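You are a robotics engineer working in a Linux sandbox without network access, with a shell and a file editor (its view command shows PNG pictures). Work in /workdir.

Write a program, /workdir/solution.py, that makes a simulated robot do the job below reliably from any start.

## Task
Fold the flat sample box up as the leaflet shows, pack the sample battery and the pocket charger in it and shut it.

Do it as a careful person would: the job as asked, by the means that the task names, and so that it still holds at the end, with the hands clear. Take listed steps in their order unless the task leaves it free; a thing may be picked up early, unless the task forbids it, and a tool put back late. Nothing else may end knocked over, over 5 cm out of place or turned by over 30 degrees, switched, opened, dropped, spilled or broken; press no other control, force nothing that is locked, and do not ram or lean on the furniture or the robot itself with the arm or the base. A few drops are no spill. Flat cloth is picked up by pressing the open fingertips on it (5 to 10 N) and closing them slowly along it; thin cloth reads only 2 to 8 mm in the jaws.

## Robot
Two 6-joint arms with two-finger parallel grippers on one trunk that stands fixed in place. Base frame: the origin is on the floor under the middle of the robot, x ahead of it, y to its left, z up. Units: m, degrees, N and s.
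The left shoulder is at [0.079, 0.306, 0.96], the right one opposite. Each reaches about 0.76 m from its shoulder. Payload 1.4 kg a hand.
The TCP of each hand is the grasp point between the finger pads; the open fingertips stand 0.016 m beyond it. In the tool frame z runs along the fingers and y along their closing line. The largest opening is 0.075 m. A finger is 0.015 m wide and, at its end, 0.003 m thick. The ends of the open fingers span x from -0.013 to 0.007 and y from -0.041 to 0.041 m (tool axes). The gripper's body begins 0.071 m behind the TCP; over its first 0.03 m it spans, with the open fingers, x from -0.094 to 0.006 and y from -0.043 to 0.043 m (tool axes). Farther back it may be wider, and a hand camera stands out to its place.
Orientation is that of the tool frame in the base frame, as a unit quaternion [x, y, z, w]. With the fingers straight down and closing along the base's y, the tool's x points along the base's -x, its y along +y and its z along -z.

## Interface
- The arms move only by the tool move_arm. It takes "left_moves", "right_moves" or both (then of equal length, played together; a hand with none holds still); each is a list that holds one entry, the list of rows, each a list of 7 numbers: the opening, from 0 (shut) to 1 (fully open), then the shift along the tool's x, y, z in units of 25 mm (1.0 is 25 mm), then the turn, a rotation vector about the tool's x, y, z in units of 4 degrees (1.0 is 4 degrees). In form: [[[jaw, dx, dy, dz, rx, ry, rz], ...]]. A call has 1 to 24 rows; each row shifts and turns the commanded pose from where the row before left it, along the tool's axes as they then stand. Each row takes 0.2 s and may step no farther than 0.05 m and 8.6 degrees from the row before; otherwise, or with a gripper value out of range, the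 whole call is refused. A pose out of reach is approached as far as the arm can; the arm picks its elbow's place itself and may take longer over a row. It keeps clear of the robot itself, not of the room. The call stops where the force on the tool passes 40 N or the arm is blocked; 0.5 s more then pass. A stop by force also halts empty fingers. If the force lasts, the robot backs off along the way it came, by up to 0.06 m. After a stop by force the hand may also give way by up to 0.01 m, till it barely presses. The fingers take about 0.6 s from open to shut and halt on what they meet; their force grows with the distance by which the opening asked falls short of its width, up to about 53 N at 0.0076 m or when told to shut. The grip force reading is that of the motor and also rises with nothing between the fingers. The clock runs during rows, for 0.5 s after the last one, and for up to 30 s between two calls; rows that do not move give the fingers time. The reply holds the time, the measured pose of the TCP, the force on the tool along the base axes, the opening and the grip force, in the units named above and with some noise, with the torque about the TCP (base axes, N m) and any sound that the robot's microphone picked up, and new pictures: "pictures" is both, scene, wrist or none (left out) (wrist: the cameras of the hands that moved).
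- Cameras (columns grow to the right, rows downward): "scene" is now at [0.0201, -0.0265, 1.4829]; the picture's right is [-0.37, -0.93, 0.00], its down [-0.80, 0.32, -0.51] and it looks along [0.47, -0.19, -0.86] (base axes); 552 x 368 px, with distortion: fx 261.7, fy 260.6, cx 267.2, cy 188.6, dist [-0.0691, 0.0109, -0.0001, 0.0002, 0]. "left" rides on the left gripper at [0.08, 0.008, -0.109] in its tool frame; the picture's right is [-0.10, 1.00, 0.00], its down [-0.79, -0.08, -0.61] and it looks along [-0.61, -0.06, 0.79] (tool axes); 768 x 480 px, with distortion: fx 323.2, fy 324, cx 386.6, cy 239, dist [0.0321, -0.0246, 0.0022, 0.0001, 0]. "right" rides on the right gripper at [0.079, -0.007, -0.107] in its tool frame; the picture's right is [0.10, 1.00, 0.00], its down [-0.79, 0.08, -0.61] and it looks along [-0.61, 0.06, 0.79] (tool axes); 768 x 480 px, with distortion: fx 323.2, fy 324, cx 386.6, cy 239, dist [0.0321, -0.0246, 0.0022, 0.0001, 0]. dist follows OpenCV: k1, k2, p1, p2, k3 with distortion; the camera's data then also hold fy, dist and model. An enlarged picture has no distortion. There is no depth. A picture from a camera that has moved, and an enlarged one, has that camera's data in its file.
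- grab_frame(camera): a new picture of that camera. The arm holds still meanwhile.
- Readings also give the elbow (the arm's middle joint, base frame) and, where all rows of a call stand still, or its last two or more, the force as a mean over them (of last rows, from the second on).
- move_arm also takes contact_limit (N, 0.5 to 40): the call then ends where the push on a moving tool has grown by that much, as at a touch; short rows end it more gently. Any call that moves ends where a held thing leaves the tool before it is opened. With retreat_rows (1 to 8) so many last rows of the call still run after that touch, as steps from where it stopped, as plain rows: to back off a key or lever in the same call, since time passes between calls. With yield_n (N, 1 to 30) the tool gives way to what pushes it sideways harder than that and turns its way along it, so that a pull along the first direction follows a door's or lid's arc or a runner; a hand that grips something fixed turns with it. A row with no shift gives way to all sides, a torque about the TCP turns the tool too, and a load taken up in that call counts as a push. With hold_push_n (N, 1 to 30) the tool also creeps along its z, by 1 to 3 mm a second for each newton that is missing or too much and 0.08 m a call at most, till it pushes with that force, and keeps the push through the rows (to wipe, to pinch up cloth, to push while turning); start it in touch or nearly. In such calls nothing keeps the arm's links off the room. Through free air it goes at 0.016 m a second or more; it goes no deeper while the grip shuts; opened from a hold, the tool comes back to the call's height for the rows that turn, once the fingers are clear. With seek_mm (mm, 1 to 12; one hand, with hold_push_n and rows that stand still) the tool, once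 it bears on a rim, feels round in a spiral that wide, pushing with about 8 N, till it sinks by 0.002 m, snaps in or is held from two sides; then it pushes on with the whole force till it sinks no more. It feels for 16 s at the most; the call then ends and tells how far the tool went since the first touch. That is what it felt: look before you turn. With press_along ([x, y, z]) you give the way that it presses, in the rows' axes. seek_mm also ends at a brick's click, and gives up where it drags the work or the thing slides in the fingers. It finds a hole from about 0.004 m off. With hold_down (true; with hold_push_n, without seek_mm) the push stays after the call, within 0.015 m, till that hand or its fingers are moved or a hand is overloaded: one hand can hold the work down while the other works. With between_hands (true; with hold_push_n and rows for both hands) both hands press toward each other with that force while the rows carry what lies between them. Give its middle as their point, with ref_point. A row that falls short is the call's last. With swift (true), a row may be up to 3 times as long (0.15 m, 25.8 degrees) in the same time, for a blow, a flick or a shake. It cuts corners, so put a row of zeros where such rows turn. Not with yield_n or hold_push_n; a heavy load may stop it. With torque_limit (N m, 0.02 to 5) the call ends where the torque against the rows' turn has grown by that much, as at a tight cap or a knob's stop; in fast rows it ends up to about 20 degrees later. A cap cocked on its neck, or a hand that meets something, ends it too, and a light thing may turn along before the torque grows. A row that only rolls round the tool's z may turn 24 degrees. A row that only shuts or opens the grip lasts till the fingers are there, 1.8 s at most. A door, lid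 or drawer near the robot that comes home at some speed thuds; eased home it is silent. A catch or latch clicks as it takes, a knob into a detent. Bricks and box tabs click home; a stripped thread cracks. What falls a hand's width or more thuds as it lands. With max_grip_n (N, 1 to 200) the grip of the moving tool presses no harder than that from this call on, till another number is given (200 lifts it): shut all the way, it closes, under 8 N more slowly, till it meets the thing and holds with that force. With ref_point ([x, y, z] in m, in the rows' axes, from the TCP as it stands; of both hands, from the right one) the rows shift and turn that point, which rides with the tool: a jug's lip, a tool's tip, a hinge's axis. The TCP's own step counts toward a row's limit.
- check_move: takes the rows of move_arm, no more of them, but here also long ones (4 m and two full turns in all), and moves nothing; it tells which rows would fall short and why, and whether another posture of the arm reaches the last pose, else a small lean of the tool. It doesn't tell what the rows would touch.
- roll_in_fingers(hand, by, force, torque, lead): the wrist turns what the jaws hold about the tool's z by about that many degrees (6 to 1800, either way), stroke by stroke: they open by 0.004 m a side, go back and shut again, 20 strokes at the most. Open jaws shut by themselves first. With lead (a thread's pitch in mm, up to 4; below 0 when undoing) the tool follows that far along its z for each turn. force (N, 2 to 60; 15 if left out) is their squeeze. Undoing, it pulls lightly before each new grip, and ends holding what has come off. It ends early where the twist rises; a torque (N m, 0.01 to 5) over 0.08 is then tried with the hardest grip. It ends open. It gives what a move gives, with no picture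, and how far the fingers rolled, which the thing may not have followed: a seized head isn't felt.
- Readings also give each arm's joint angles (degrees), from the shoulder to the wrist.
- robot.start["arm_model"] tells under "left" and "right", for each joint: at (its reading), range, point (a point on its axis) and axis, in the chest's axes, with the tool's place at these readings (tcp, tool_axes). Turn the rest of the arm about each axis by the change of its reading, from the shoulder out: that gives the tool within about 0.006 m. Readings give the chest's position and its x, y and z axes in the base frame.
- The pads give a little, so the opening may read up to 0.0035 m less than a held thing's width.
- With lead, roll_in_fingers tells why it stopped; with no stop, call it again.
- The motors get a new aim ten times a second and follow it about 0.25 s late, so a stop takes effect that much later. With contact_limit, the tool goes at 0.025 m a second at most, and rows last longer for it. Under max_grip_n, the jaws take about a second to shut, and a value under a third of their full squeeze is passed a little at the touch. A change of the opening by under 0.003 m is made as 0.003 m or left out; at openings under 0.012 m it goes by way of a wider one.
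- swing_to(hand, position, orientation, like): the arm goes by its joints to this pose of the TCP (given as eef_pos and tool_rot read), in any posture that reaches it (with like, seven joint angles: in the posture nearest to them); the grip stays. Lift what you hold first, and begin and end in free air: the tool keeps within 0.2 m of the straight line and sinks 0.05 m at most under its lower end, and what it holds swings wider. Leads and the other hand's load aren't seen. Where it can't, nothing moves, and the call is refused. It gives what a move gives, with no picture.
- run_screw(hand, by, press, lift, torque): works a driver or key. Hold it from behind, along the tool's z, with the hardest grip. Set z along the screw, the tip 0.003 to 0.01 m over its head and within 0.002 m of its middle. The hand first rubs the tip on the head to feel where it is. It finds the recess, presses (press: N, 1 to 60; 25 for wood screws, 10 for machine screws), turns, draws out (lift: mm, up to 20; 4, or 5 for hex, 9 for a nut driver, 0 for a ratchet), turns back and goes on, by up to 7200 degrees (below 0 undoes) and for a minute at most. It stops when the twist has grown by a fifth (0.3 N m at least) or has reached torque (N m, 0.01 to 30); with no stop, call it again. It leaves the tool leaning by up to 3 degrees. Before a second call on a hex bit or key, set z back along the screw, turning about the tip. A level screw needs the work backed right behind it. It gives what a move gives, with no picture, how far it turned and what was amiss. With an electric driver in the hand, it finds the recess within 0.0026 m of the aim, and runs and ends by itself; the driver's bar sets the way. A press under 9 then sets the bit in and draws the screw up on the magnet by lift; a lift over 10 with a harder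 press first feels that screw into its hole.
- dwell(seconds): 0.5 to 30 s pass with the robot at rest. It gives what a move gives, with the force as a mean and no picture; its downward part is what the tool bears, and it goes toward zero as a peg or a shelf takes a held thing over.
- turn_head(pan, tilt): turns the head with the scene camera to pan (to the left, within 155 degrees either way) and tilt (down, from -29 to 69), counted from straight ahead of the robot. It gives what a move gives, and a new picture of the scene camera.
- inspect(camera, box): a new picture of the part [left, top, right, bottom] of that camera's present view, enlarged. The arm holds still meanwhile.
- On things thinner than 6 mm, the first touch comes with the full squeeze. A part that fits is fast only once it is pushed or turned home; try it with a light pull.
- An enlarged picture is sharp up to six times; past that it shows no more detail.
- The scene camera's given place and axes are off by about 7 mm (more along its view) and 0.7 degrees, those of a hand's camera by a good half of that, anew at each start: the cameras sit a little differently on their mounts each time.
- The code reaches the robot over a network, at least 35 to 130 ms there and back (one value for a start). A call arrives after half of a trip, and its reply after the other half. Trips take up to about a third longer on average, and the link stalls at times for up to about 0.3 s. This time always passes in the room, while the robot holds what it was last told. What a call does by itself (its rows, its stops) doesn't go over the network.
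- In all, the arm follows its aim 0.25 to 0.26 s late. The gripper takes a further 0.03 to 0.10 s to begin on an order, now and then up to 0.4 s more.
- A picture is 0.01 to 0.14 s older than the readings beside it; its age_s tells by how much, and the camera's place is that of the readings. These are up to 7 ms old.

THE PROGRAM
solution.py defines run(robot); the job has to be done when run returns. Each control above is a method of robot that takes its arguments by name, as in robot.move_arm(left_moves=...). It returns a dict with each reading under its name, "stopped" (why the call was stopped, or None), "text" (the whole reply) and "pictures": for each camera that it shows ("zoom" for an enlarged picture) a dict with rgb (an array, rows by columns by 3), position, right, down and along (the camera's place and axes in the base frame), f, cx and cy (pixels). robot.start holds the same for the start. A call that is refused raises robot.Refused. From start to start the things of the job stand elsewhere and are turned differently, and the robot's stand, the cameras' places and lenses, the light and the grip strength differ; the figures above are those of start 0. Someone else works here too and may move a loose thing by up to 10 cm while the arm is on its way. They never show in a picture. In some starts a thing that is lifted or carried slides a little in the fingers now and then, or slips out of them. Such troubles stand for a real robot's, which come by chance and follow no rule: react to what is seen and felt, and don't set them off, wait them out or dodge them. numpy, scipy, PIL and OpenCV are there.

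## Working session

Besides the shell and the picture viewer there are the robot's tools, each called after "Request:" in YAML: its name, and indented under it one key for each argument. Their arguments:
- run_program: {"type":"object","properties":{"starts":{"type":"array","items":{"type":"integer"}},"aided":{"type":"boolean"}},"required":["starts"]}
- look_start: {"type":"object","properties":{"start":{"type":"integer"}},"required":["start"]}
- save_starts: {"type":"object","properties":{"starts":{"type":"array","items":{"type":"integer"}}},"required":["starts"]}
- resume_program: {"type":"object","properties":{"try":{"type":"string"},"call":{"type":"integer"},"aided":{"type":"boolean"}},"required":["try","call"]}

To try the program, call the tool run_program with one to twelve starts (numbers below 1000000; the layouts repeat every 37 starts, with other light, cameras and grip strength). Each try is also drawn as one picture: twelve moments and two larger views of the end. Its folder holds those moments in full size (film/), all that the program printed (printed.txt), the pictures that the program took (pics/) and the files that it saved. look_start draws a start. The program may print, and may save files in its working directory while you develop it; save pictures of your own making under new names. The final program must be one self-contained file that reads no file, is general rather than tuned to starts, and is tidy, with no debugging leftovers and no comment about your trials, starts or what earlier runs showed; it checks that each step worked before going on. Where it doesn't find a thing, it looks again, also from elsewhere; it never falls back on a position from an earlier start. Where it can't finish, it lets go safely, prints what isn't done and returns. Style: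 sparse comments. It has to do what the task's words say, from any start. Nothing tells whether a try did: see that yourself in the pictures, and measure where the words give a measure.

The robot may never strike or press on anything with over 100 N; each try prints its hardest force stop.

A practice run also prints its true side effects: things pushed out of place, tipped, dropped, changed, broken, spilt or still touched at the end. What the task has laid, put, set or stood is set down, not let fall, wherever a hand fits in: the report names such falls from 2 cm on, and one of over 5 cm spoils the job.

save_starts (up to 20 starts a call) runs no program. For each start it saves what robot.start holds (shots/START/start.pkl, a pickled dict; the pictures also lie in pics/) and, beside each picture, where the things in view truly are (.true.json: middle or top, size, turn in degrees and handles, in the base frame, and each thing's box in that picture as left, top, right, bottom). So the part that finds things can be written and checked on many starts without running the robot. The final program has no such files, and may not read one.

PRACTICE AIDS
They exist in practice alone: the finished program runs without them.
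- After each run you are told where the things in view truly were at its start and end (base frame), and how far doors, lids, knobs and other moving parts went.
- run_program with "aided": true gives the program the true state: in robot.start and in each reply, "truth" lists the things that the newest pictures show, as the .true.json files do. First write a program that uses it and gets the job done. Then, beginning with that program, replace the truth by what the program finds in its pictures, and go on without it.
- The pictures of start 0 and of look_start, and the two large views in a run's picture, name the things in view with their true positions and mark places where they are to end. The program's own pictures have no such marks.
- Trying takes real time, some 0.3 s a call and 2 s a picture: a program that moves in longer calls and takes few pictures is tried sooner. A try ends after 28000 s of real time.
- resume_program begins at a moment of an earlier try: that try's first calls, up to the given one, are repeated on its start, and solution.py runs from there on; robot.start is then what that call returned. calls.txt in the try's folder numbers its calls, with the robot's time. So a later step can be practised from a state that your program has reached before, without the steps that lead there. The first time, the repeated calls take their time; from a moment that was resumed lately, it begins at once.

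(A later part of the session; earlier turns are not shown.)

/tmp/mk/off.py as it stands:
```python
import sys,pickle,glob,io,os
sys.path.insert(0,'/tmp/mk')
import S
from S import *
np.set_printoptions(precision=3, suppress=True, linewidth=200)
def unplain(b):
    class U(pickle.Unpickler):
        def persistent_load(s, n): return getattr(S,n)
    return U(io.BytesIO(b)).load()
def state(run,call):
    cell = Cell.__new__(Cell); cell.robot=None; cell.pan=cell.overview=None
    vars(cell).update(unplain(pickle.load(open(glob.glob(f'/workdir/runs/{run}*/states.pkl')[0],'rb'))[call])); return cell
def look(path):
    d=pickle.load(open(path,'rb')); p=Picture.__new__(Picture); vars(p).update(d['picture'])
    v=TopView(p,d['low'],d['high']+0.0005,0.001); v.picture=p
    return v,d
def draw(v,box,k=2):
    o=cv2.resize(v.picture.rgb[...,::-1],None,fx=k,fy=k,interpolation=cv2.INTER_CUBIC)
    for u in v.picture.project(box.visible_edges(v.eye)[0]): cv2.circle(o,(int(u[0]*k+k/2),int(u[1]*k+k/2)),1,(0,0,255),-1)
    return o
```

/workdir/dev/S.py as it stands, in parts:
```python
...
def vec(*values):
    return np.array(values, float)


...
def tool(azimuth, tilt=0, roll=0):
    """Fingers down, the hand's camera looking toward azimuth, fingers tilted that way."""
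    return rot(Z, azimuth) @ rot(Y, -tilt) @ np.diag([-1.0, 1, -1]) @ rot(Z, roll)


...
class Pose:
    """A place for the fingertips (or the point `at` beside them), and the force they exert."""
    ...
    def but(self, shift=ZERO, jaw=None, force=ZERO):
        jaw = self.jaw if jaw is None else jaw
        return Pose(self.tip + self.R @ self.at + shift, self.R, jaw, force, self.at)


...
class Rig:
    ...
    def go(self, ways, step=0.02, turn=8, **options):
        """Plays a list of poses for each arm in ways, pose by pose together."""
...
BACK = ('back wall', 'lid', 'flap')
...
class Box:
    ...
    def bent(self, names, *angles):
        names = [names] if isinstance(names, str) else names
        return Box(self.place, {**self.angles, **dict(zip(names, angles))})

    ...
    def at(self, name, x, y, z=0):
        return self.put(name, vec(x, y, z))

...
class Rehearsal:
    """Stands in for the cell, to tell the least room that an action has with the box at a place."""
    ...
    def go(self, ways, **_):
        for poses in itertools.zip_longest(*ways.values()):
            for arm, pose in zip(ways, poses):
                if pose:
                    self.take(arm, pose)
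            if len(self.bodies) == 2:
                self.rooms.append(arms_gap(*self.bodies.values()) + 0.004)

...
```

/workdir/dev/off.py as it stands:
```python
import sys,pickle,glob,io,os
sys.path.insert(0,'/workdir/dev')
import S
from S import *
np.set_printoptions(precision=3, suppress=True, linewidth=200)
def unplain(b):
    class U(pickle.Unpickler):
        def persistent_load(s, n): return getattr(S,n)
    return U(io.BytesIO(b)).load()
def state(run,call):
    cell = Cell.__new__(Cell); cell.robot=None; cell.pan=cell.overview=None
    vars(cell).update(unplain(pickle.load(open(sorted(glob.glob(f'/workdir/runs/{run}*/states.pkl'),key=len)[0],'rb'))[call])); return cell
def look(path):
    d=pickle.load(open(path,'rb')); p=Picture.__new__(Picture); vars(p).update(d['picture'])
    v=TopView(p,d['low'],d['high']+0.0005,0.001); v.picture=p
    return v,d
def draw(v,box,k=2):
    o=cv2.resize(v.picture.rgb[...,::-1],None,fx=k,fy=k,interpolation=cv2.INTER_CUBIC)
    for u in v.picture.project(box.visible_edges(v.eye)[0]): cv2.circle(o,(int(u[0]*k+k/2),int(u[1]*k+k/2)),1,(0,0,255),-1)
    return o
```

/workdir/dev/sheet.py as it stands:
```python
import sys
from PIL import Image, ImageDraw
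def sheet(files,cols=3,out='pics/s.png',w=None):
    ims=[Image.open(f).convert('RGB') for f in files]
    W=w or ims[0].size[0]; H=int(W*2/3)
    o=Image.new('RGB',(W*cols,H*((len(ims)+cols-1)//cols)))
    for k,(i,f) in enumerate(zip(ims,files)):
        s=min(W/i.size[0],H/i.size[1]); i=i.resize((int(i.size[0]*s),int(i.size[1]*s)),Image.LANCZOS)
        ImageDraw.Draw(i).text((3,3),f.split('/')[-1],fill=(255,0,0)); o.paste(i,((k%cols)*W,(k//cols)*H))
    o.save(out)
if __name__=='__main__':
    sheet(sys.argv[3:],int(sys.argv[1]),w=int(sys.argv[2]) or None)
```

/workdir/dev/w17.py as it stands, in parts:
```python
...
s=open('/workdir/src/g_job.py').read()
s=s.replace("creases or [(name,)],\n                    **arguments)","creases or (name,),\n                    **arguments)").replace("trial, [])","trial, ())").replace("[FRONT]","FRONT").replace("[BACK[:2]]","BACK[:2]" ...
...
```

Request:
run_program:
  starts: [654,655,656,657,658,659,660,661,662,663,664,665]

```text
start 654: the program ran to its end; ended at 1236 s after 526 calls; force stops 0; side effects: none; picture: runs/107_start654/film.png
truly, at the start (base frame, m): flat sample box middle [0.482, -0.063, 0.741], turned 22.0 degrees; sample battery middle [0.45, 0.291, 0.748], turned 78.0 degrees; flat sample box inside top [0.481, -0.061, 0.743], turned 22.0 degrees; pocket charger middle [0.489, -0.418, 0.749], turned 24.0 degrees; flat sample box left lid wing middle [0.314, 0.073, 0.741], turned to 0.0 degrees (shut 90.0, open 0.0); flat sample box left side middle [0.375, -0.107, 0.741], turned to -0.0 degrees (shut 90.0, open 0.0); flat sample box left back ear middle [0.34, -0.021, 0.741], turned to 0.0 degrees (shut 90.0, open 0.0); flat sample box left front ear middle [0.41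, -0.192, 0.741], turned to -0.0 degrees (shut 90.0, open 0.0); flat sample box lid middle [0.411, 0.109, 0.741], turned to -0.0 degrees (shut 90.0, open 0.0); flat sample box lid flap middle [0.379, 0.189, 0.741], turned to -0.0 degrees (shut 90.0, open 0.0); flat sample box back wall middle [0.446, 0.026, 0.741], turned to -0.0 degrees (shut 90.0, open 0.0); flat sample box front wall middle [0.518, -0.152, 0.741], turned to -0.0 degrees (shut 90.0, open 0.0); flat sample box wall top middle [0.531, -0.182, 0.741], turned to -0.0 degrees (shut 90.0, open 0.0); flat sample box right lid wing middle [0.506, 0.152, 0.741], turned to 0.0 degrees (shut 90.0, open 0.0); flat sample box inner wall middle [0.543, -0.211, 0.741], turned to -0.0 degrees (shut 90.0, open 0.0); flat sample box right back ear middle [0.554, 0.067, 0.741], turned to 0.0 degrees (shut 90.0, open 0.0)
truly, at the end (base frame, m): flat sample box middle [0.407, -0.044, 0.741], turned 0.0 degrees; sample battery middle [0.371, -0.039, 0.751], turned 180.0 degrees
truly, parts that move: flat sample box left lid wing turns from 90 (shut) to 0 (open) degrees: 0 at the start, 0 to 150.9 on the way, 89.4 at the end; flat sample box left side turns from 90 (shut) to 0 (open) degrees: -0 at the start, -0 to 137.2 on the way, 90.3 at the end; flat sample box left back ear turns from 90 (shut) to 0 (open) degrees: 0 at the start, -6.4 to 150.2 on the way, 89.5 at the end; flat sample box left front ear turns from 90 (shut) to 0 (open) degrees: -0 at the start, -6.4 to 150.9 on the way, 89.6 at the end; flat sample box lid turns from 90 (shut) to 0 (open) degrees: -0 at the start, -0 to 91.9 on the way, 91.9 at the end; flat sample box lid flap turns from 90 (shut) to 0 (open) degrees: -0 at the start, -17.7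 to 114.5 on the way, 87.8 at the end; flat sample box back wall turns from 90 (shut) to 0 (open) degrees: -0 at the start, -0.8 to 90.4 on the way, 87.8 at the end; flat sample box front wall turns from 90 (shut) to 0 (open) degrees: -0 at the start, -0 to 90.8 on the way, 89.5 at the end
The box is folded, packed and shut.

start 655: the program ran to its end; ended at 1137 s after 468 calls; force stops 0; side effects: none; picture: runs/107_start655/film.png
truly, at the start (base frame, m): flat sample box middle [0.505, 0.079, 0.741], turned -146.0 degrees; sample battery middle [0.659, 0.36, 0.748], turned 6.0 degrees; flat sample box inside top [0.506, 0.078, 0.743], turned -146.0 degrees; pocket charger middle [0.507, -0.4, 0.749], turned 154.0 degrees; flat sample box inner wall middle [0.416, 0.213, 0.741], turned to -0.0 degrees (shut 90.0, open 0.0); flat sample box wall top middle [0.434, 0.186, 0.741], turned to -0.0 degrees (shut 90.0, open 0.0)
truly, at the end (base frame, m): flat sample box middle [0.417, 0.047, 0.741], turned 176.0 degrees; sample battery middle [0.381, 0.044, 0.751], turned -3.0 degrees; flat sample box wall top middle [0.421, 0.11, 0.8], turned to 85.8 degrees (shut 90.0, open 0.0)
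truly, parts that move: flat sample box inner wall turns from 90 (shut) to 0 (open) degrees: -0 at the start, -0 to 93.9 on the way, 93.5 at the end; flat sample box wall top turns from 90 (shut) to 0 (open) degrees: -0 at the start, -0 to 91.1 on the way, 85.8 at the end; flat sample box front wall turns from 90 (shut) to 0 (open) degrees: -0 at the start, -0 to 92 on the way, 89.5 at the end; flat sample box left front ear turns from 90 (shut) to 0 (open) degrees: -0 at the start, -0 to 152.5 on the way, 89.6 at the end; flat sample box right front ear turns from 90 (shut) to 0 (open) degrees: -0 at the start, -9.2 to 150.7 on the way, 89.6 at the end; flat sample box left side turns from 90 (shut) to 0 (open) degrees: -0 at the start, -0 to 125.3 on the way, 90.1 at the end; flat sample box right side turns from 90 (shut) to 0 (open) degrees: -0 at the start, -0.3 to 138.7 on the way, 89.6 at the end; flat sample box back wall turns from 90 (shut) to 0 (open) degrees: -0 at the start, -0.5 to 90.4 on the way, 87.8 at the end
The box is folded, packed and shut.

start 656: the program ran to its end; ended at 1220 s after 510 calls; force stops 0; side effects: none; picture: runs/107_start656/film.png
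truly, at the start (base frame, m): flat sample box middle [0.488, -0.035, 0.741], turned -179.0 degrees; sample battery middle [0.387, 0.318, 0.748], turned -143.0 degrees; flat sample box inside top [0.488, -0.037, 0.743], turned -179.0 degrees; pocket charger middle [0.696, -0.35, 0.749], turned -138.0 degrees; flat sample box right front ear middle [0.37, 0.056, 0.741], turned to -0.0 degrees (shut 90.0, open 0.0); flat sample box right side middle [0.372, -0.037, 0.741], turned to -0.0 degrees (shut 90.0, open 0.0); flat sample box wall top middle [0.485, 0.093, 0.741], turned to -0.0 degrees (shut 90.0, open 0.0); flat sample box front wall middle [0.486, 0.061, 0.741], turned to -0.0 degrees (shut 90.0, open 0.0); flat sample box inner wall middle [0.485, 0.125, 0.741], turned to -0.0 degrees (shut 90.0, open 0.0); flat sample box lid flap middle [0.493, -0.307, 0.741], turned to -0.0 degrees (shut 90.0, open 0.0); flat sample box right back ear middle [0.374, -0.13, 0.741], turned to 0.0 degrees (shut 90.0, open 0.0); flat sample box right lid wing middle [0.388, -0.226, 0.741], turned to 0.0 degrees (shut 90.0, open 0.0); flat sample box back wall middle [0.489, -0.131, 0.741], turned to -0.0 degrees (shut 90.0, open 0.0); flat sample box lid middle [0.491, -0.221, 0.741], turned to -0.0 degrees (shut 90.0, open 0.0); flat sample box left front ear middle [0.601, 0.06, 0.741], turned to -0.0 degrees (shut 90.0, open 0.0); flat sample box left side middle [0.603, -0.033, 0.741], turned to -0.0 degrees (shut 90.0, open 0.0)
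truly, at the end (base frame, m): flat sample box middle [0.415, 0.041, 0.741], turned 178.0 degrees; sample battery middle [0.378, 0.037, 0.751], turned 179.0 degrees; flat sample box wall top middle [0.417, 0.105, 0.8], turned to 82.8 degrees (shut 90.0, open 0.0)
truly, parts that move: flat sample box right front ear turns from 90 (shut) to 0 (open) degrees: -0 at the start, -4.8 to 151 on the way, 89.6 at the end; flat sample box right side turns from 90 (shut) to 0 (open) degrees: -0 at the start, -0 to 137.1 on the way, 90.5 at the end; flat sample box wall top turns from 90 (shut) to 0 (open) degrees: -0 at the start, -0.1 to 96.7 on the way, 82.8 at the end; flat sample box front wall turns from 90 (shut) to 0 (open) degrees: -0 at the start, -0 to 90.9 on the way, 89.6 at the end; flat sample box inner wall turns from 90 (shut) to 0 (open) degrees: -0 at the start, -0 to 99 on the way, 96.5 at the end; flat sample box lid flap turns from 90 (shut) to 0 (open) degrees: -0 at the start, -18.1 to 115.5 on the way, 87.9 at the end; flat sample box right back ear turns from 90 (shut) to 0 (open) degrees: 0 at the start, -4.8 to 150.2 on the way, 89.5 at the end; flat sample box right lid wing turns from 90 (shut) to 0 (open) degrees: 0 at the start, 0 to 151.2 on the way, 89.6 at the end
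The box is folded, packed and shut.

start 657: the program ran to its end; ended at 1140 s after 496 calls; force stops 0; side effects: none; picture: runs/107_start657/film.png
truly, at the start (base frame, m): flat sample box middle [0.401, -0.119, 0.741], turned -12.0 degrees; sample battery middle [0.45, 0.275, 0.748], turned -30.0 degrees; flat sample box inside top [0.401, -0.117, 0.743], turned -12.0 degrees; pocket charger middle [0.558, -0.398, 0.749], turned 51.0 degrees; flat sample box left lid wing middle [0.34, 0.088, 0.741], turned to 0.0 degrees (shut 90.0, open 0.0); flat sample box left back ear middle [0.308, -0.004, 0.741], turned to 0.0 degrees (shut 90.0, open 0.0); flat sample box left side middle [0.288, -0.094, 0.741], turned to -0.0 degrees (shut 90.0, open 0.0); flat sample box lid middle [0.44, 0.064, 0.741], turned to -0.0 degrees (shut 90.0, open 0.0); flat sample box back wall middle [0.421, -0.025, 0.741], turned to -0.0 degrees (shut 90.0, open 0.0); flat sample box lid flap middle [0.458, 0.147, 0.741], turned to -0.0 degrees (shut 90.0, open 0.0); flat sample box left front ear middle [0.269, -0.185, 0.741], turned to -0.0 degrees (shut 90.0, open 0.0); flat sample box inner wall middle [0.367, -0.275, 0.741], turned to -0.0 degrees (shut 90.0, open 0.0); flat sample box right lid wing middle [0.542, 0.045, 0.741], turned to 0.0 degrees (shut 90.0, open 0.0); flat sample box right back ear middle [0.533, -0.052, 0.741], turned to 0.0 degrees (shut 90.0, open 0.0); flat sample box wall top middle [0.374, -0.244, 0.741], turned to -0.0 degrees (shut 90.0, open 0.0); flat sample box front wall middle [0.381, -0.212, 0.741], turned to -0.0 degrees (shut 90.0, open 0.0)
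truly, at the end (base frame, m): flat sample box middle [0.389, -0.06, 0.741], turned 0.0 degrees; sample battery middle [0.357, -0.052, 0.751], turned 0.0 degrees; flat sample box wall top middle [0.388, -0.124, 0.8], turned to 83.9 degrees (shut 90.0, open 0.0); flat sample box front wall middle [0.388, -0.127, 0.771], turned to 89.6 degrees (shut 90.0, open 0.0)
truly, parts that move: flat sample box left lid wing turns from 90 (shut) to 0 (open) degrees: 0 at the start, 0 to 150.8 on the way, 89.3 at the end; flat sample box left back ear turns from 90 (shut) to 0 (open) degrees: 0 at the start, -7.6 to 150.5 on the way, 89.4 at the end; flat sample box left side turns from 90 (shut) to 0 (open) degrees: -0 at the start, -0 to 137.6 on the way, 89.6 at the end; flat sample box lid turns from 90 (shut) to 0 (open) degrees: -0 at the start, -0 to 91.9 on the way, 91.9 at the end; flat sample box back wall turns from 90 (shut) to 0 (open) degrees: -0 at the start, -0.1 to 90.4 on the way, 87.8 at the end; flat sample box lid flap turns from 90 (shut) to 0 (open) degrees: -0 at the start, -17.6 to 120.6 on the way, 87.5 at the end; flat sample box left front ear turns from 90 (shut) to 0 (open) degrees: -0 at the start, -7.6 to 150.7 on the way, 89.6 at the end; flat sample box inner wall turns from 90 (shut) to 0 (open) degrees: -0 at the start, -0 to 108.1 on the way, 95.6 at the end
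The box is folded, packed and shut.

start 658: the program ran to its end; ended at 1182 s after 499 calls; force stops 0; side effects: none; picture: runs/107_start658/film.png
truly, at the start (base frame, m): flat sample box middle [0.41, -0.002, 0.741], turned -43.0 degrees; sample battery middle [0.302, 0.177, 0.748], turned 85.0 degrees; flat sample box inside top [0.411, 0.0, 0.743], turned -43.0 degrees; pocket charger middle [0.336, -0.287, 0.749], turned -74.0 degrees; flat sample box left side middle [0.325, 0.077, 0.741], turned to -0.0 degrees (shut 90.0, open 0.0); flat sample box left back ear middle [0.389, 0.145, 0.741], turned to 0.0 degrees (shut 90.0, open 0.0); flat sample box inner wall middle [0.301, -0.119, 0.741], turned to -0.0 degrees (shut 90.0, open 0.0); flat sample box left front ear middle [0.262, 0.01, 0.741], turned to -0.0 degrees (shut 90.0, open 0.0); flat sample box right front ear middle [0.431, -0.148, 0.741], turned to -0.0 degrees (shut 90.0, open 0.0); flat sample box wall top middle [0.322, -0.095, 0.741], turned to -0.0 degrees (shut 90.0, open 0.0); flat sample box front wall middle [0.344, -0.072, 0.741], turned to -0.0 degrees (shut 90.0, open 0.0); flat sample box back wall middle [0.475, 0.068, 0.741], turned to -0.0 degrees (shut 90.0, open 0.0); flat sample box left lid wing middle [0.463, 0.207, 0.741], turned to 0.0 degrees (shut 90.0, open 0.0); flat sample box right side middle [0.494, -0.081, 0.741], turned to -0.0 degrees (shut 90.0, open 0.0); flat sample box lid middle [0.537, 0.135, 0.741], turned to -0.0 degrees (shut 90.0, open 0.0); flat sample box right back ear middle [0.557, -0.013, 0.741], turned to 0.0 degrees (shut 90.0, open 0.0)
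truly, at the end (base frame, m): flat sample box middle [0.419, -0.047, 0.741], turned 0.0 degrees; sample battery middle [0.381, -0.049, 0.751], turned 0.0 degrees; flat sample box wall top middle [0.419, -0.111, 0.8], turned to 85.9 degrees (shut 90.0, open 0.0)
truly, parts that move: flat sample box left side turns from 90 (shut) to 0 (open) degrees: -0 at the start, -0 to 136.5 on the way, 89.5 at the end; flat sample box left back ear turns from 90 (shut) to 0 (open) degrees: 0 at the start, -4 to 150.9 on the way, 89.4 at the end; flat sample box inner wall turns from 90 (shut) to 0 (open) degrees: -0 at the start, -0 to 95.6 on the way, 93.4 at the end; flat sample box left front ear turns from 90 (shut) to 0 (open) degrees: -0 at the start, -4.1 to 151.3 on the way, 89.6 at the end; flat sample box right front ear turns from 90 (shut) to 0 (open) degrees: -0 at the start, -3.4 to 150.5 on the way, 89.6 at the end; flat sample box wall top turns from 90 (shut) to 0 (open) degrees: -0 at the start, -0 to 97.1 on the way, 85.9 at the end; flat sample box front wall turns from 90 (shut) to 0 (open) degrees: -0 at the start, -0 to 90.8 on the way, 89.5 at the end; flat sample box back wall turns from 90 (shut) to 0 (open) degrees: -0 at the start, -0.2 to 90.4 on the way, 87.8 at the end
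The box is folded, packed and shut.

start 659: the program ran to its end; ended at 1117 s after 479 calls; force stops 0; side effects: none; picture: runs/107_start659/film.png
truly, at the start (base frame, m): flat sample box middle [0.396, 0.0, 0.741], turned -2.0 degrees; sample battery middle [0.34, 0.341, 0.748], turned 102.0 degrees; flat sample box inside top [0.396, 0.002, 0.743], turned -2.0 degrees; pocket charger middle [0.266, -0.291, 0.749], turned 128.0 degrees; flat sample box lid middle [0.402, 0.186, 0.741], turned to -0.0 degrees (shut 90.0, open 0.0); flat sample box left lid wing middle [0.299, 0.193, 0.741], turned to 0.0 degrees (shut 90.0, open 0.0); flat sample box back wall middle [0.399, 0.096, 0.741], turned to -0.0 degrees (shut 90.0, open 0.0); flat sample box left back ear middle [0.284, 0.097, 0.741], turned to 0.0 degrees (shut 90.0, open 0.0); flat sample box lid flap middle [0.405, 0.272, 0.741], turned to -0.0 degrees (shut 90.0, open 0.0); flat sample box left front ear middle [0.278, -0.089, 0.741], turned to -0.0 degrees (shut 90.0, open 0.0); flat sample box left side middle [0.28, 0.004, 0.741], turned to -0.0 degrees (shut 90.0, open 0.0); flat sample box right lid wing middle [0.506, 0.186, 0.741], turned to 0.0 degrees (shut 90.0, open 0.0); flat sample box front wall middle [0.393, -0.096, 0.741], turned to -0.0 degrees (shut 90.0, open 0.0); flat sample box right back ear middle [0.515, 0.089, 0.741], turned to 0.0 degrees (shut 90.0, open 0.0); flat sample box wall top middle [0.392, -0.128, 0.741], turned to -0.0 degrees (shut 90.0, open 0.0); flat sample box inner wall middle [0.391, -0.16, 0.741], turned to -0.0 degrees (shut 90.0, open 0.0)
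truly, at the end (base frame, m): flat sample box middle [0.405, -0.047, 0.741], turned 1.0 degrees; sample battery middle [0.373, -0.047, 0.751], turned 1.0 degrees; flat sample box wall top middle [0.407, -0.111, 0.8], turned to 83.2 degrees (shut 90.0, open 0.0)
truly, parts that move: flat sample box lid turns from 90 (shut) to 0 (open) degrees: -0 at the start, -0 to 91.9 on the way, 91.9 at the end; flat sample box left lid wing turns from 90 (shut) to 0 (open) degrees: 0 at the start, 0 to 150.9 on the way, 89.1 at the end; flat sample box back wall turns from 90 (shut) to 0 (open) degrees: -0 at the start, -0.5 to 90.4 on the way, 87.8 at the end; flat sample box left back ear turns from 90 (shut) to 0 (open) degrees: 0 at the start, -6.7 to 151.4 on the way, 89.4 at the end; flat sample box lid flap turns from 90 (shut) to 0 (open) degrees: -0 at the start, -18.8 to 117.2 on the way, 87.5 at the end; flat sample box left front ear turns from 90 (shut) to 0 (open) degrees: -0 at the start, -6.7 to 151.2 on the way, 89.6 at the end; flat sample box left side turns from 90 (shut) to 0 (open) degrees: -0 at the start, -0 to 137 on the way, 89.7 at the end; flat sample box right lid wing turns from 90 (shut) to 0 (open) degrees: 0 at the start, 0 to 150.6 on the way, 88.9 at the end
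The box is folded, packed and shut.

start 660: the program ran to its end; ended at 1213 s after 507 calls; force stops 0; side effects: none; picture: runs/107_start660/film.png
truly, at the start (base frame, m): flat sample box middle [0.456, -0.046, 0.741], turned 30.0 degrees; sample battery middle [0.615, 0.312, 0.748], turned -78.0 degrees; flat sample box inside top [0.456, -0.045, 0.743], turned 30.0 degrees; pocket charger middle [0.593, -0.339, 0.749], turned -16.0 degrees; flat sample box left front ear middle [0.403, -0.184, 0.741], turned to -0.0 degrees (shut 90.0, open 0.0); flat sample box left side middle [0.356, -0.104, 0.741], turned to -0.0 degrees (shut 90.0, open 0.0); flat sample box left back ear middle [0.31, -0.024, 0.741], turned to 0.0 degrees (shut 90.0, open 0.0); flat sample box front wall middle [0.505, -0.129, 0.741], turned to -0.0 degrees (shut 90.0, open 0.0); flat sample box wall top middle [0.521, -0.157, 0.741], turned to -0.0 degrees (shut 90.0, open 0.0); flat sample box inner wall middle [0.537, -0.184, 0.741], turned to -0.0 degrees (shut 90.0, open 0.0); flat sample box back wall middle [0.408, 0.037, 0.741], turned to -0.0 degrees (shut 90.0, open 0.0); flat sample box left lid wing middle [0.272, 0.065, 0.741], turned to 0.0 degrees (shut 90.0, open 0.0); flat sample box right front ear middle [0.603, -0.068, 0.741], turned to -0.0 degrees (shut 90.0, open 0.0); flat sample box right side middle [0.556, 0.012, 0.741], turned to -0.0 degrees (shut 90.0, open 0.0); flat sample box lid middle [0.363, 0.115, 0.741], turned to -0.0 degrees (shut 90.0, open 0.0); flat sample box right back ear middle [0.509, 0.092, 0.741], turned to 0.0 degrees (shut 90.0, open 0.0)
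truly, at the end (base frame, m): flat sample box middle [0.417, -0.044, 0.741], turned -1.0 degrees; sample battery middle [0.381, -0.036, 0.751], turned -2.0 degrees
truly, parts that move: flat sample box left front ear turns from 90 (shut) to 0 (open) degrees: -0 at the start, -12.7 to 150.9 on the way, 89.6 at the end; flat sample box left side turns from 90 (shut) to 0 (open) degrees: -0 at the start, -0 to 140.9 on the way, 89.4 at the end; flat sample box left back ear turns from 90 (shut) to 0 (open) degrees: 0 at the start, -12.7 to 151.4 on the way, 89.4 at the end; flat sample box front wall turns from 90 (shut) to 0 (open) degrees: -0 at the start, -0 to 90.7 on the way, 89.6 at the end; flat sample box wall top turns from 90 (shut) to 0 (open) degrees: -0 at the start, -0.1 to 97.3 on the way, 81 at the end; flat sample box inner wall turns from 90 (shut) to 0 (open) degrees: -0 at the start, -0 to 100.8 on the way, 98.2 at the end; flat sample box back wall turns from 90 (shut) to 0 (open) degrees: -0 at the start, -0.1 to 90.4 on the way, 87.8 at the end; flat sample box left lid wing turns from 90 (shut) to 0 (open) degrees: 0 at the start, 0 to 150.2 on the way, 88.9 at the end
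The box is folded, packed and shut.

start 661: the program ran to its end; ended at 1255 s after 529 calls; force stops 0; side effects: none; picture: runs/107_start661/film.png
truly, at the start (base frame, m): flat sample box middle [0.379, -0.116, 0.741], turned 161.0 degrees; sample battery middle [0.393, 0.264, 0.748], turned -80.0 degrees; flat sample box inside top [0.378, -0.117, 0.743], turned 161.0 degrees; pocket charger middle [0.391, -0.451, 0.749], turned -38.0 degrees; flat sample box right front ear middle [0.3, 0.009, 0.741], turned to -0.0 degrees (shut 90.0, open 0.0); flat sample box lid middle [0.318, -0.292, 0.741], turned to -0.0 degrees (shut 90.0, open 0.0); flat sample box right side middle [0.269, -0.078, 0.741], turned to -0.0 degrees (shut 90.0, open 0.0); flat sample box back wall middle [0.348, -0.206, 0.741], turned to -0.0 degrees (shut 90.0, open 0.0); flat sample box right lid wing middle [0.219, -0.261, 0.741], turned to 0.0 degrees (shut 90.0, open 0.0); flat sample box wall top middle [0.42, 0.005, 0.741], turned to -0.0 degrees (shut 90.0, open 0.0); flat sample box inner wall middle [0.431, 0.036, 0.741], turned to -0.0 degrees (shut 90.0, open 0.0); flat sample box front wall middle [0.41, -0.025, 0.741], turned to -0.0 degrees (shut 90.0, open 0.0); flat sample box right back ear middle [0.239, -0.166, 0.741], turned to 0.0 degrees (shut 90.0, open 0.0); flat sample box lid flap middle [0.29, -0.373, 0.741], turned to -0.0 degrees (shut 90.0, open 0.0); flat sample box left lid wing middle [0.415, -0.328, 0.741], turned to 0.0 degrees (shut 90.0, open 0.0); flat sample box left back ear middle [0.458, -0.241, 0.741], turned to 0.0 degrees (shut 90.0, open 0.0)
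truly, at the end (base frame, m): flat sample box middle [0.444, -0.06, 0.741], turned 173.0 degrees; sample battery middle [0.408, -0.061, 0.751], turned 174.0 degrees; flat sample box right back ear middle [0.379, -0.116, 0.771], turned to 89.5 degrees (shut 90.0, open 0.0)
truly, parts that move: flat sample box right front ear turns from 90 (shut) to 0 (open) degrees: -0 at the start, -5.6 to 151.2 on the way, 89.6 at the end; flat sample box lid turns from 90 (shut) to 0 (open) degrees: -0 at the start, -0 to 92.2 on the way, 92.2 at the end; flat sample box right side turns from 90 (shut) to 0 (open) degrees: -0 at the start, -0 to 136.4 on the way, 89.3 at the end; flat sample box back wall turns from 90 (shut) to 0 (open) degrees: -0 at the start, -1 to 90.4 on the way, 87.8 at the end; flat sample box right lid wing turns from 90 (shut) to 0 (open) degrees: 0 at the start, 0 to 150.3 on the way, 89.1 at the end; flat sample box wall top turns from 90 (shut) to 0 (open) degrees: -0 at the start, -0.1 to 94.2 on the way, 82.2 at the end; flat sample box inner wall turns from 90 (shut) to 0 (open) degrees: -0 at the start, -0.1 to 110.1 on the way, 97.2 at the end; flat sample box front wall turns from 90 (shut) to 0 (open) degrees: -0 at the start, -0.2 to 91.7 on the way, 89.6 at the end
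Hitch: row 1 (row 1: joint 4 at its end (1 is at the shoulder); short by 0.011 m and 1.0 degrees)
The box is folded, packed and shut.

start 662: the program ran to its end; ended at 1151 s after 491 calls; force stops 0; side effects: none; picture: runs/107_start662/film.png
truly, at the start (base frame, m): flat sample box middle [0.489, -0.154, 0.741], turned 13.0 degrees; sample battery middle [0.422, 0.27, 0.748], turned -117.0 degrees; flat sample box inside top [0.488, -0.152, 0.743], turned 13.0 degrees; pocket charger middle [0.497, -0.441, 0.749], turned -161.0 degrees; flat sample box lid flap middle [0.426, 0.111, 0.741], turned to -0.0 degrees (shut 90.0, open 0.0); flat sample box left front ear middle [0.398, -0.271, 0.741], turned to -0.0 degrees (shut 90.0, open 0.0); flat sample box left side middle [0.376, -0.181, 0.741], turned to -0.0 degrees (shut 90.0, open 0.0); flat sample box inner wall middle [0.526, -0.309, 0.741], turned to -0.0 degrees (shut 90.0, open 0.0)
truly, at the end (base frame, m): flat sample box middle [0.401, -0.056, 0.741], turned 1.0 degrees; sample battery middle [0.365, -0.052, 0.751], turned -178.0 degrees; pocket charger middle [0.437, -0.044, 0.752], turned 1.0 degrees; flat sample box wall top middle [0.403, -0.119, 0.8], turned to 82.3 degrees (shut 90.0, open 0.0); flat sample box front wall middle [0.403, -0.122, 0.771], turned to 89.6 degrees (shut 90.0, open 0.0)
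truly, parts that move: flat sample box lid flap turns from 90 (shut) to 0 (open) degrees: -0 at the start, -15.6 to 115.6 on the way, 87.6 at the end; flat sample box left front ear turns from 90 (shut) to 0 (open) degrees: -0 at the start, -6.5 to 150.5 on the way, 89.6 at the end; flat sample box left side turns from 90 (shut) to 0 (open) degrees: -0 at the start, -0 to 136.8 on the way, 89.2 at the end; flat sample box inner wall turns from 90 (shut) to 0 (open) degrees: -0 at the start, -0 to 98.4 on the way, 97.3 at the end; flat sample box wall top turns from 90 (shut) to 0 (open) degrees: -0 at the start, -0.1 to 96.5 on the way, 82.3 at the end; flat sample box front wall turns from 90 (shut) to 0 (open) degrees: -0 at the start, -0 to 91.5 on the way, 89.6 at the end; flat sample box lid turns from 90 (shut) to 0 (open) degrees: -0 at the start, -0 to 91.8 on the way, 91.8 at the end; flat sample box left lid wing turns from 90 (shut) to 0 (open) degrees: 0 at the start, 0 to 149.8 on the way, 88.8 at the end
The box is folded, packed and shut.

start 663: the program ran to its end; ended at 1255 s after 548 calls; force stops 0; side effects: none; picture: runs/107_start663/film.png
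truly, at the start (base frame, m): flat sample box middle [0.303, -0.137, 0.741], turned 18.0 degrees; sample battery middle [0.341, 0.173, 0.748], turned 43.0 degrees; flat sample box inside top [0.303, -0.135, 0.743], turned 18.0 degrees; pocket charger middle [0.279, -0.44, 0.749], turned -172.0 degrees; flat sample box back wall middle [0.274, -0.046, 0.741], turned to -0.0 degrees (shut 90.0, open 0.0); flat sample box lid middle [0.245, 0.04, 0.741], turned to -0.0 degrees (shut 90.0, open 0.0); flat sample box right lid wing middle [0.343, 0.075, 0.741], turned to 0.0 degrees (shut 90.0, open 0.0); flat sample box right back ear middle [0.384, -0.013, 0.741], turned to 0.0 degrees (shut 90.0, open 0.0); flat sample box left front ear middle [0.222, -0.261, 0.741], turned to -0.0 degrees (shut 90.0, open 0.0); flat sample box left lid wing middle [0.146, 0.011, 0.741], turned to 0.0 degrees (shut 90.0, open 0.0); flat sample box lid flap middle [0.219, 0.122, 0.741], turned to -0.0 degrees (shut 90.0, open 0.0); flat sample box wall top middle [0.343, -0.259, 0.741], turned to -0.0 degrees (shut 90.0, open 0.0); flat sample box left back ear middle [0.165, -0.085, 0.741], turned to 0.0 degrees (shut 90.0, open 0.0); flat sample box inner wall middle [0.353, -0.289, 0.741], turned to -0.0 degrees (shut 90.0, open 0.0); flat sample box front wall middle [0.333, -0.228, 0.741], turned to -0.0 degrees (shut 90.0, open 0.0); flat sample box right side middle [0.413, -0.101, 0.741], turned to -0.0 degrees (shut 90.0, open 0.0)
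truly, at the end (base frame, m): flat sample box middle [0.419, -0.048, 0.741], turned -1.0 degrees; sample battery middle [0.388, -0.043, 0.751], turned 0.0 degrees; pocket charger middle [0.453, -0.039, 0.752], turned 0.0 degrees
truly, parts that move: flat sample box back wall turns from 90 (shut) to 0 (open) degrees: -0 at the start, -1 to 90.4 on the way, 87.8 at the end; flat sample box lid turns from 90 (shut) to 0 (open) degrees: -0 at the start, -0.1 to 92.1 on the way, 92.1 at the end; flat sample box right lid wing turns from 90 (shut) to 0 (open) degrees: 0 at the start, 0 to 151 on the way, 89.4 at the end; flat sample box right back ear turns from 90 (shut) to 0 (open) degrees: 0 at the start, -3.1 to 150.7 on the way, 89.5 at the end; flat sample box left front ear turns from 90 (shut) to 0 (open) degrees: -0 at the start, -2.5 to 150.8 on the way, 89.6 at the end; flat sample box left lid wing turns from 90 (shut) to 0 (open) degrees: 0 at the start, 0 to 150.6 on the way, 89.2 at the end; flat sample box lid flap turns from 90 (shut) to 0 (open) degrees: -0 at the start, -16.3 to 113.5 on the way, 87.7 at the end; flat sample box wall top turns from 90 (shut) to 0 (open) degrees: -0 at the start, -0.1 to 98.2 on the way, 82.5 at the end
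The box is folded, packed and shut.

start 664: the program ran to its end; ended at 1163 s after 486 calls; force stops 0; side effects: none; picture: runs/107_start664/film.png
truly, at the start (base frame, m): flat sample box middle [0.419, 0.033, 0.741], turned 4.0 degrees; sample battery middle [0.364, 0.459, 0.748], turned -125.0 degrees; flat sample box inside top [0.419, 0.035, 0.743], turned 4.0 degrees; pocket charger middle [0.407, -0.251, 0.749], turned 12.0 degrees; flat sample box left front ear middle [0.31, -0.067, 0.741], turned to -0.0 degrees (shut 90.0, open 0.0); flat sample box left lid wing middle [0.302, 0.215, 0.741], turned to 0.0 degrees (shut 90.0, open 0.0); flat sample box lid middle [0.406, 0.219, 0.741], turned to -0.0 degrees (shut 90.0, open 0.0); flat sample box left back ear middle [0.297, 0.118, 0.741], turned to 0.0 degrees (shut 90.0, open 0.0); flat sample box front wall middle [0.426, -0.062, 0.741], turned to -0.0 degrees (shut 90.0, open 0.0); flat sample box wall top middle [0.428, -0.095, 0.741], turned to -0.0 degrees (shut 90.0, open 0.0); flat sample box left side middle [0.303, 0.025, 0.741], turned to -0.0 degrees (shut 90.0, open 0.0); flat sample box back wall middle [0.412, 0.129, 0.741], turned to -0.0 degrees (shut 90.0, open 0.0); flat sample box inner wall middle [0.43, -0.126, 0.741], turned to -0.0 degrees (shut 90.0, open 0.0); flat sample box lid flap middle [0.4, 0.305, 0.741], turned to -0.0 degrees (shut 90.0, open 0.0); flat sample box right lid wing middle [0.509, 0.23, 0.741], turned to 0.0 degrees (shut 90.0, open 0.0); flat sample box right back ear middle [0.528, 0.134, 0.741], turned to 0.0 degrees (shut 90.0, open 0.0)
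truly, at the end (base frame, m): flat sample box middle [0.396, -0.048, 0.741], turned 0.0 degrees; sample battery middle [0.358, -0.044, 0.751], turned -180.0 degrees; pocket charger middle [0.431, -0.039, 0.752], turned 1.0 degrees; flat sample box left front ear middle [0.339, -0.112, 0.771], turned to 89.6 degrees (shut 90.0, open 0.0); flat sample box wall top middle [0.397, -0.111, 0.8], turned to 81.5 degrees (shut 90.0, open 0.0); flat sample box front wall middle [0.397, -0.115, 0.771], turned to 89.6 degrees (shut 90.0, open 0.0)
truly, parts that move: flat sample box left front ear turns from 90 (shut) to 0 (open) degrees: -0 at the start, -2.7 to 151.1 on the way, 89.6 at the end; flat sample box left lid wing turns from 90 (shut) to 0 (open) degrees: 0 at the start, 0 to 150.5 on the way, 89.2 at the end; flat sample box lid turns from 90 (shut) to 0 (open) degrees: -0 at the start, -0 to 91.9 on the way, 91.9 at the end; flat sample box left back ear turns from 90 (shut) to 0 (open) degrees: 0 at the start, -2.7 to 152 on the way, 89.4 at the end; flat sample box front wall turns from 90 (shut) to 0 (open) degrees: -0 at the start, -0 to 91.5 on the way, 89.6 at the end; flat sample box wall top turns from 90 (shut) to 0 (open) degrees: -0 at the start, -0 to 96.8 on the way, 81.5 at the end; flat sample box left side turns from 90 (shut) to 0 (open) degrees: -0 at the start, -0 to 135.3 on the way, 89.3 at the end; flat sample box back wall turns from 90 (shut) to 0 (open) degrees: -0 at the start, -0.9 to 90.4 on the way, 87.8 at the end
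The box is folded, packed and shut.

start 665: the program ran to its end; ended at 1291 s after 543 calls; force stops 0; side effects: none; picture: runs/107_start665/film.png
truly, at the start (base frame, m): flat sample box middle [0.405, -0.103, 0.741], turned 179.0 degrees; sample battery middle [0.456, 0.156, 0.748], turned -108.0 degrees; flat sample box inside top [0.405, -0.105, 0.743], turned 179.0 degrees; pocket charger middle [0.458, -0.457, 0.749], turned -115.0 degrees; flat sample box right front ear middle [0.291, -0.008, 0.741], turned to -0.0 degrees (shut 90.0, open 0.0); flat sample box right side middle [0.289, -0.101, 0.741], turned to -0.0 degrees (shut 90.0, open 0.0); flat sample box wall top middle [0.407, 0.025, 0.741], turned to -0.0 degrees (shut 90.0, open 0.0); flat sample box front wall middle [0.407, -0.008, 0.741], turned to -0.0 degrees (shut 90.0, open 0.0); flat sample box inner wall middle [0.408, 0.057, 0.741], turned to -0.0 degrees (shut 90.0, open 0.0); flat sample box right back ear middle [0.287, -0.194, 0.741], turned to 0.0 degrees (shut 90.0, open 0.0); flat sample box left front ear middle [0.522, -0.013, 0.741], turned to -0.0 degrees (shut 90.0, open 0.0); flat sample box back wall middle [0.403, -0.199, 0.741], turned to -0.0 degrees (shut 90.0, open 0.0); flat sample box left side middle [0.52, -0.106, 0.741], turned to -0.0 degrees (shut 90.0, open 0.0); flat sample box lid flap middle [0.399, -0.375, 0.741], turned to -0.0 degrees (shut 90.0, open 0.0); flat sample box right lid wing middle [0.298, -0.291, 0.741], turned to 0.0 degrees (shut 90.0, open 0.0); flat sample box left back ear middle [0.518, -0.198, 0.741], turned to 0.0 degrees (shut 90.0, open 0.0)
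truly, at the end (base frame, m): flat sample box middle [0.392, 0.048, 0.741], turned 179.0 degrees; sample battery middle [0.358, 0.043, 0.751], turned 179.0 degrees; flat sample box wall top middle [0.393, 0.112, 0.8], turned to 81.0 degrees (shut 90.0, open 0.0)
truly, parts that move: flat sample box right front ear turns from 90 (shut) to 0 (open) degrees: -0 at the start, -10 to 151.2 on the way, 89.6 at the end; flat sample box right side turns from 90 (shut) to 0 (open) degrees: -0 at the start, -0 to 139.4 on the way, 89.7 at the end; flat sample box wall top turns from 90 (shut) to 0 (open) degrees: -0 at the start, -0.1 to 97 on the way, 81 at the end; flat sample box front wall turns from 90 (shut) to 0 (open) degrees: -0 at the start, -0 to 91.1 on the way, 89.6 at the end; flat sample box inner wall turns from 90 (shut) to 0 (open) degrees: -0 at the start, -0 to 100.5 on the way, 98.2 at the end; flat sample box right back ear turns from 90 (shut) to 0 (open) degrees: 0 at the start, -9.9 to 152 on the way, 89.4 at the end; flat sample box left front ear turns from 90 (shut) to 0 (open) degrees: -0 at the start, -3.3 to 149.8 on the way, 89.6 at the end; flat sample box back wall turns from 90 (shut) to 0 (open) degrees: -0 at the start, -0.9 to 90.4 on the way, 87.8 at the end
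The box is folded, packed and shut.
```

```bash
cd /workdir && md5sum solution.py runs/107_start654/solution.py && cat > dev/ends.py <<'E'
"""dev/ends.py RUN: for each start, the box just before the tuck and at the end"""
import sys,glob,os,re
from PIL import Image,ImageDraw
tiles=[]
for d in sorted(glob.glob(f'/workdir/runs/{sys.argv[1]}_start*')):
    pics=sorted((f for f in glob.glob(d+'/pics/*_zoom.png')),key=lambda f:int(os.path.basename(f).split('_')[0]))
    for f in (pics[-5],pics[-1]):
        im=Image.open(f).convert('RGB'); w,h=im.size; im=im.crop((int(w*.14),int(h*.1),int(w*.86),int(h*.9))).resize((250,185),Image.LANCZOS)
        ImageDraw.Draw(im).text((2,2),d.split('start')[1]+' '+os.path.basename(f)[:-9],fill=(255,0,0)); tiles.append(im)
n=6; S=Image.new('RGB',(250*n,185*((len(tiles)+n-1)//n)))
for i,t in enumerate(tiles): S.paste(t,(250*(i%n),185*(i//n)))
S.save('/workdir/pics/s.png')
E
python3 dev/ends.py 107
```

```text
3b04bfe5e97767209ea055ff6ddd4c88  solution.py
3b04bfe5e97767209ea055ff6ddd4c88  runs/107_start654/solution.py
```

View /workdir/pics/s.png

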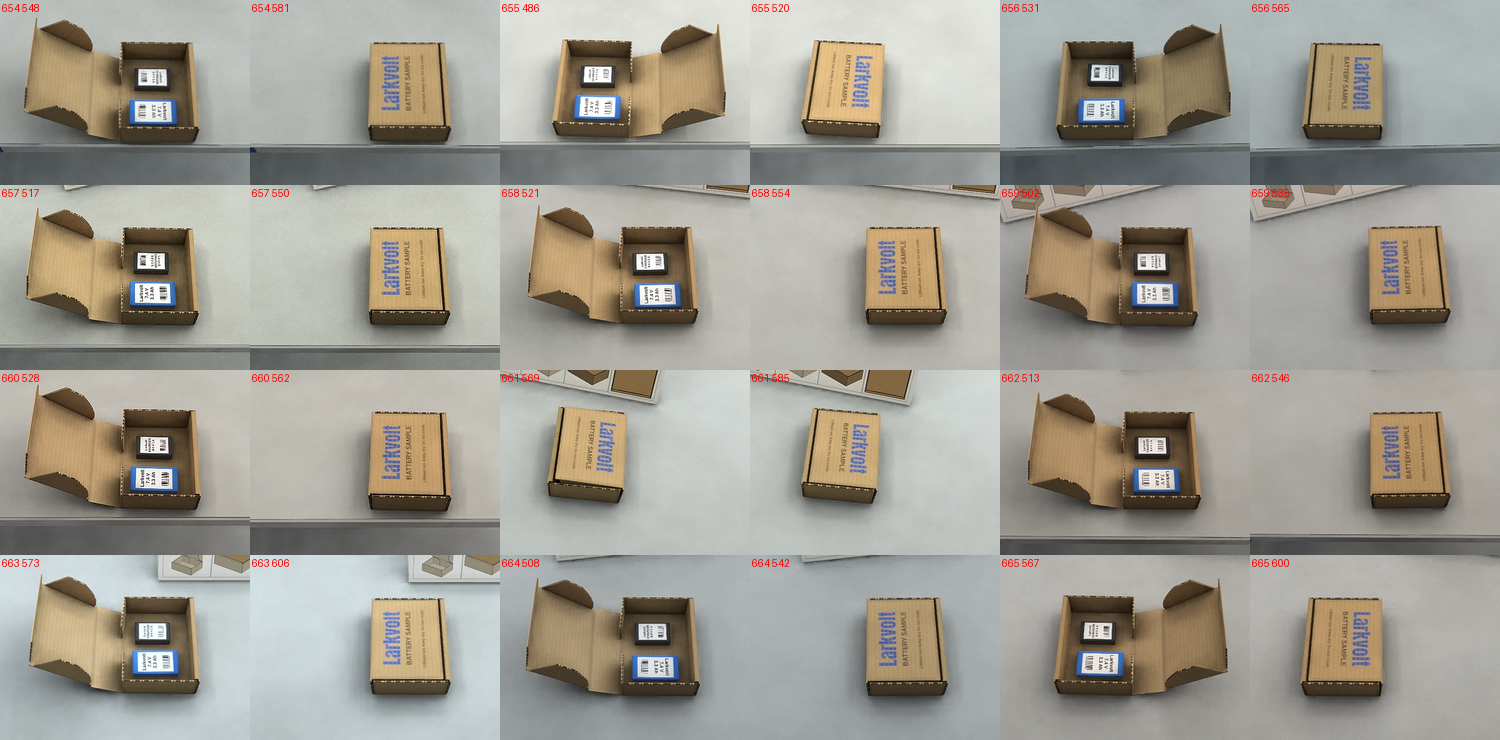

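```bash
cd /workdir && tail -24 runs/107_start661/calls.txt | tr '\n' ';'; echo; cat > dev/pl.py <<'E'
from off import *
c=state('104_start106',534)
def pr(x0,az):
    def act(cell):
        level = Pose(cell.box.at('floor', x0, -0.052, 0.0595), cell.box.B @ tool(az), 0.55)
        cell.go({cell.right:[level.but(0.06*Z),level,level.but(force=-12*Z)]})
    return act
c.box=c.box.bent(BACK,30,10,60)
for place in ((0.444,0.06,7),(0.432,0.029,1),(0.41,-0.048,0),(0.45,-0.048,0),(0.48,-0.048,0),(0.36,-0.05,0),(0.33,-0.05,0),(0.4,0.08,0),(0.46,-0.1,20),(0.44,0,-25)):
    f=lambda a:round(min(Rehearsal(c,vec(*place),a).rooms[2:])*1e3)
    print(place,'tuck',f(tuck_flap),'press',[f(pr(x,az)) for x,az in ((0,60),(-0.03,60),(-0.045,60))])
E
cd dev && python3 pl.py; cd ..; python3 - <<'E'
import glob,os,sys
sys.path.insert(0,'dev')
from sheet import sheet
p=sorted(glob.glob('runs/107_start661/pics/*_zoom.png'),key=lambda f:int(os.path.basename(f).split('_')[0]))
sheet([p[-8],p[-6],p[-4],p[-3],p[-2],p[-1]],3,w=400)
E
```

```text
506 1185.7 s move_arm;507 1186.9 s move_arm;508 1189.3 s move_arm;509 1190.7 s move_arm;510 1199.3 s dwell;511 1200.7 s move_arm;512 1204.7 s move_arm;513 1208.8 s move_arm;514 1208.9 s inspect;515 1218.1 s move_arm;516 1218.2 s inspect;517 1219.1 s move_arm;518 1221.1 s move_arm;519 1221.9 s swing_to;520 1222.7 s swing_to;521 1228.0 s move_arm;522 1228.0 s inspect;523 1236.0 s move_arm;524 1236.1 s inspect;525 1239.0 s move_arm;526 1247.5 s dwell;527 1249.9 s move_arm;528 1255.2 s move_arm;529 1255.3 s inspect;
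(0.444, 0.06, 7) tuck -5 press [-34, -12, 4]
(0.432, 0.029, 1) tuck 9 press [-2, 23, 31]
(0.41, -0.048, 0) tuck 11 press [50, 61, 67]
(0.45, -0.048, 0) tuck 9 press [30, 45, 52]
(0.48, -0.048, 0) tuck 7 press [7, 30, 38]
(0.36, -0.05, 0) tuck 11 press [69, 78, 67]
(0.33, -0.05, 0) tuck -4 press [78, 55, 43]
(0.4, 0.08, 0) tuck -10 press [-16, 10, 19]
(0.46, -0.1, 20) tuck -25 press [36, 53, 60]
(0.44, 0, -25) tuck -77 press [24, 33, 37]
```

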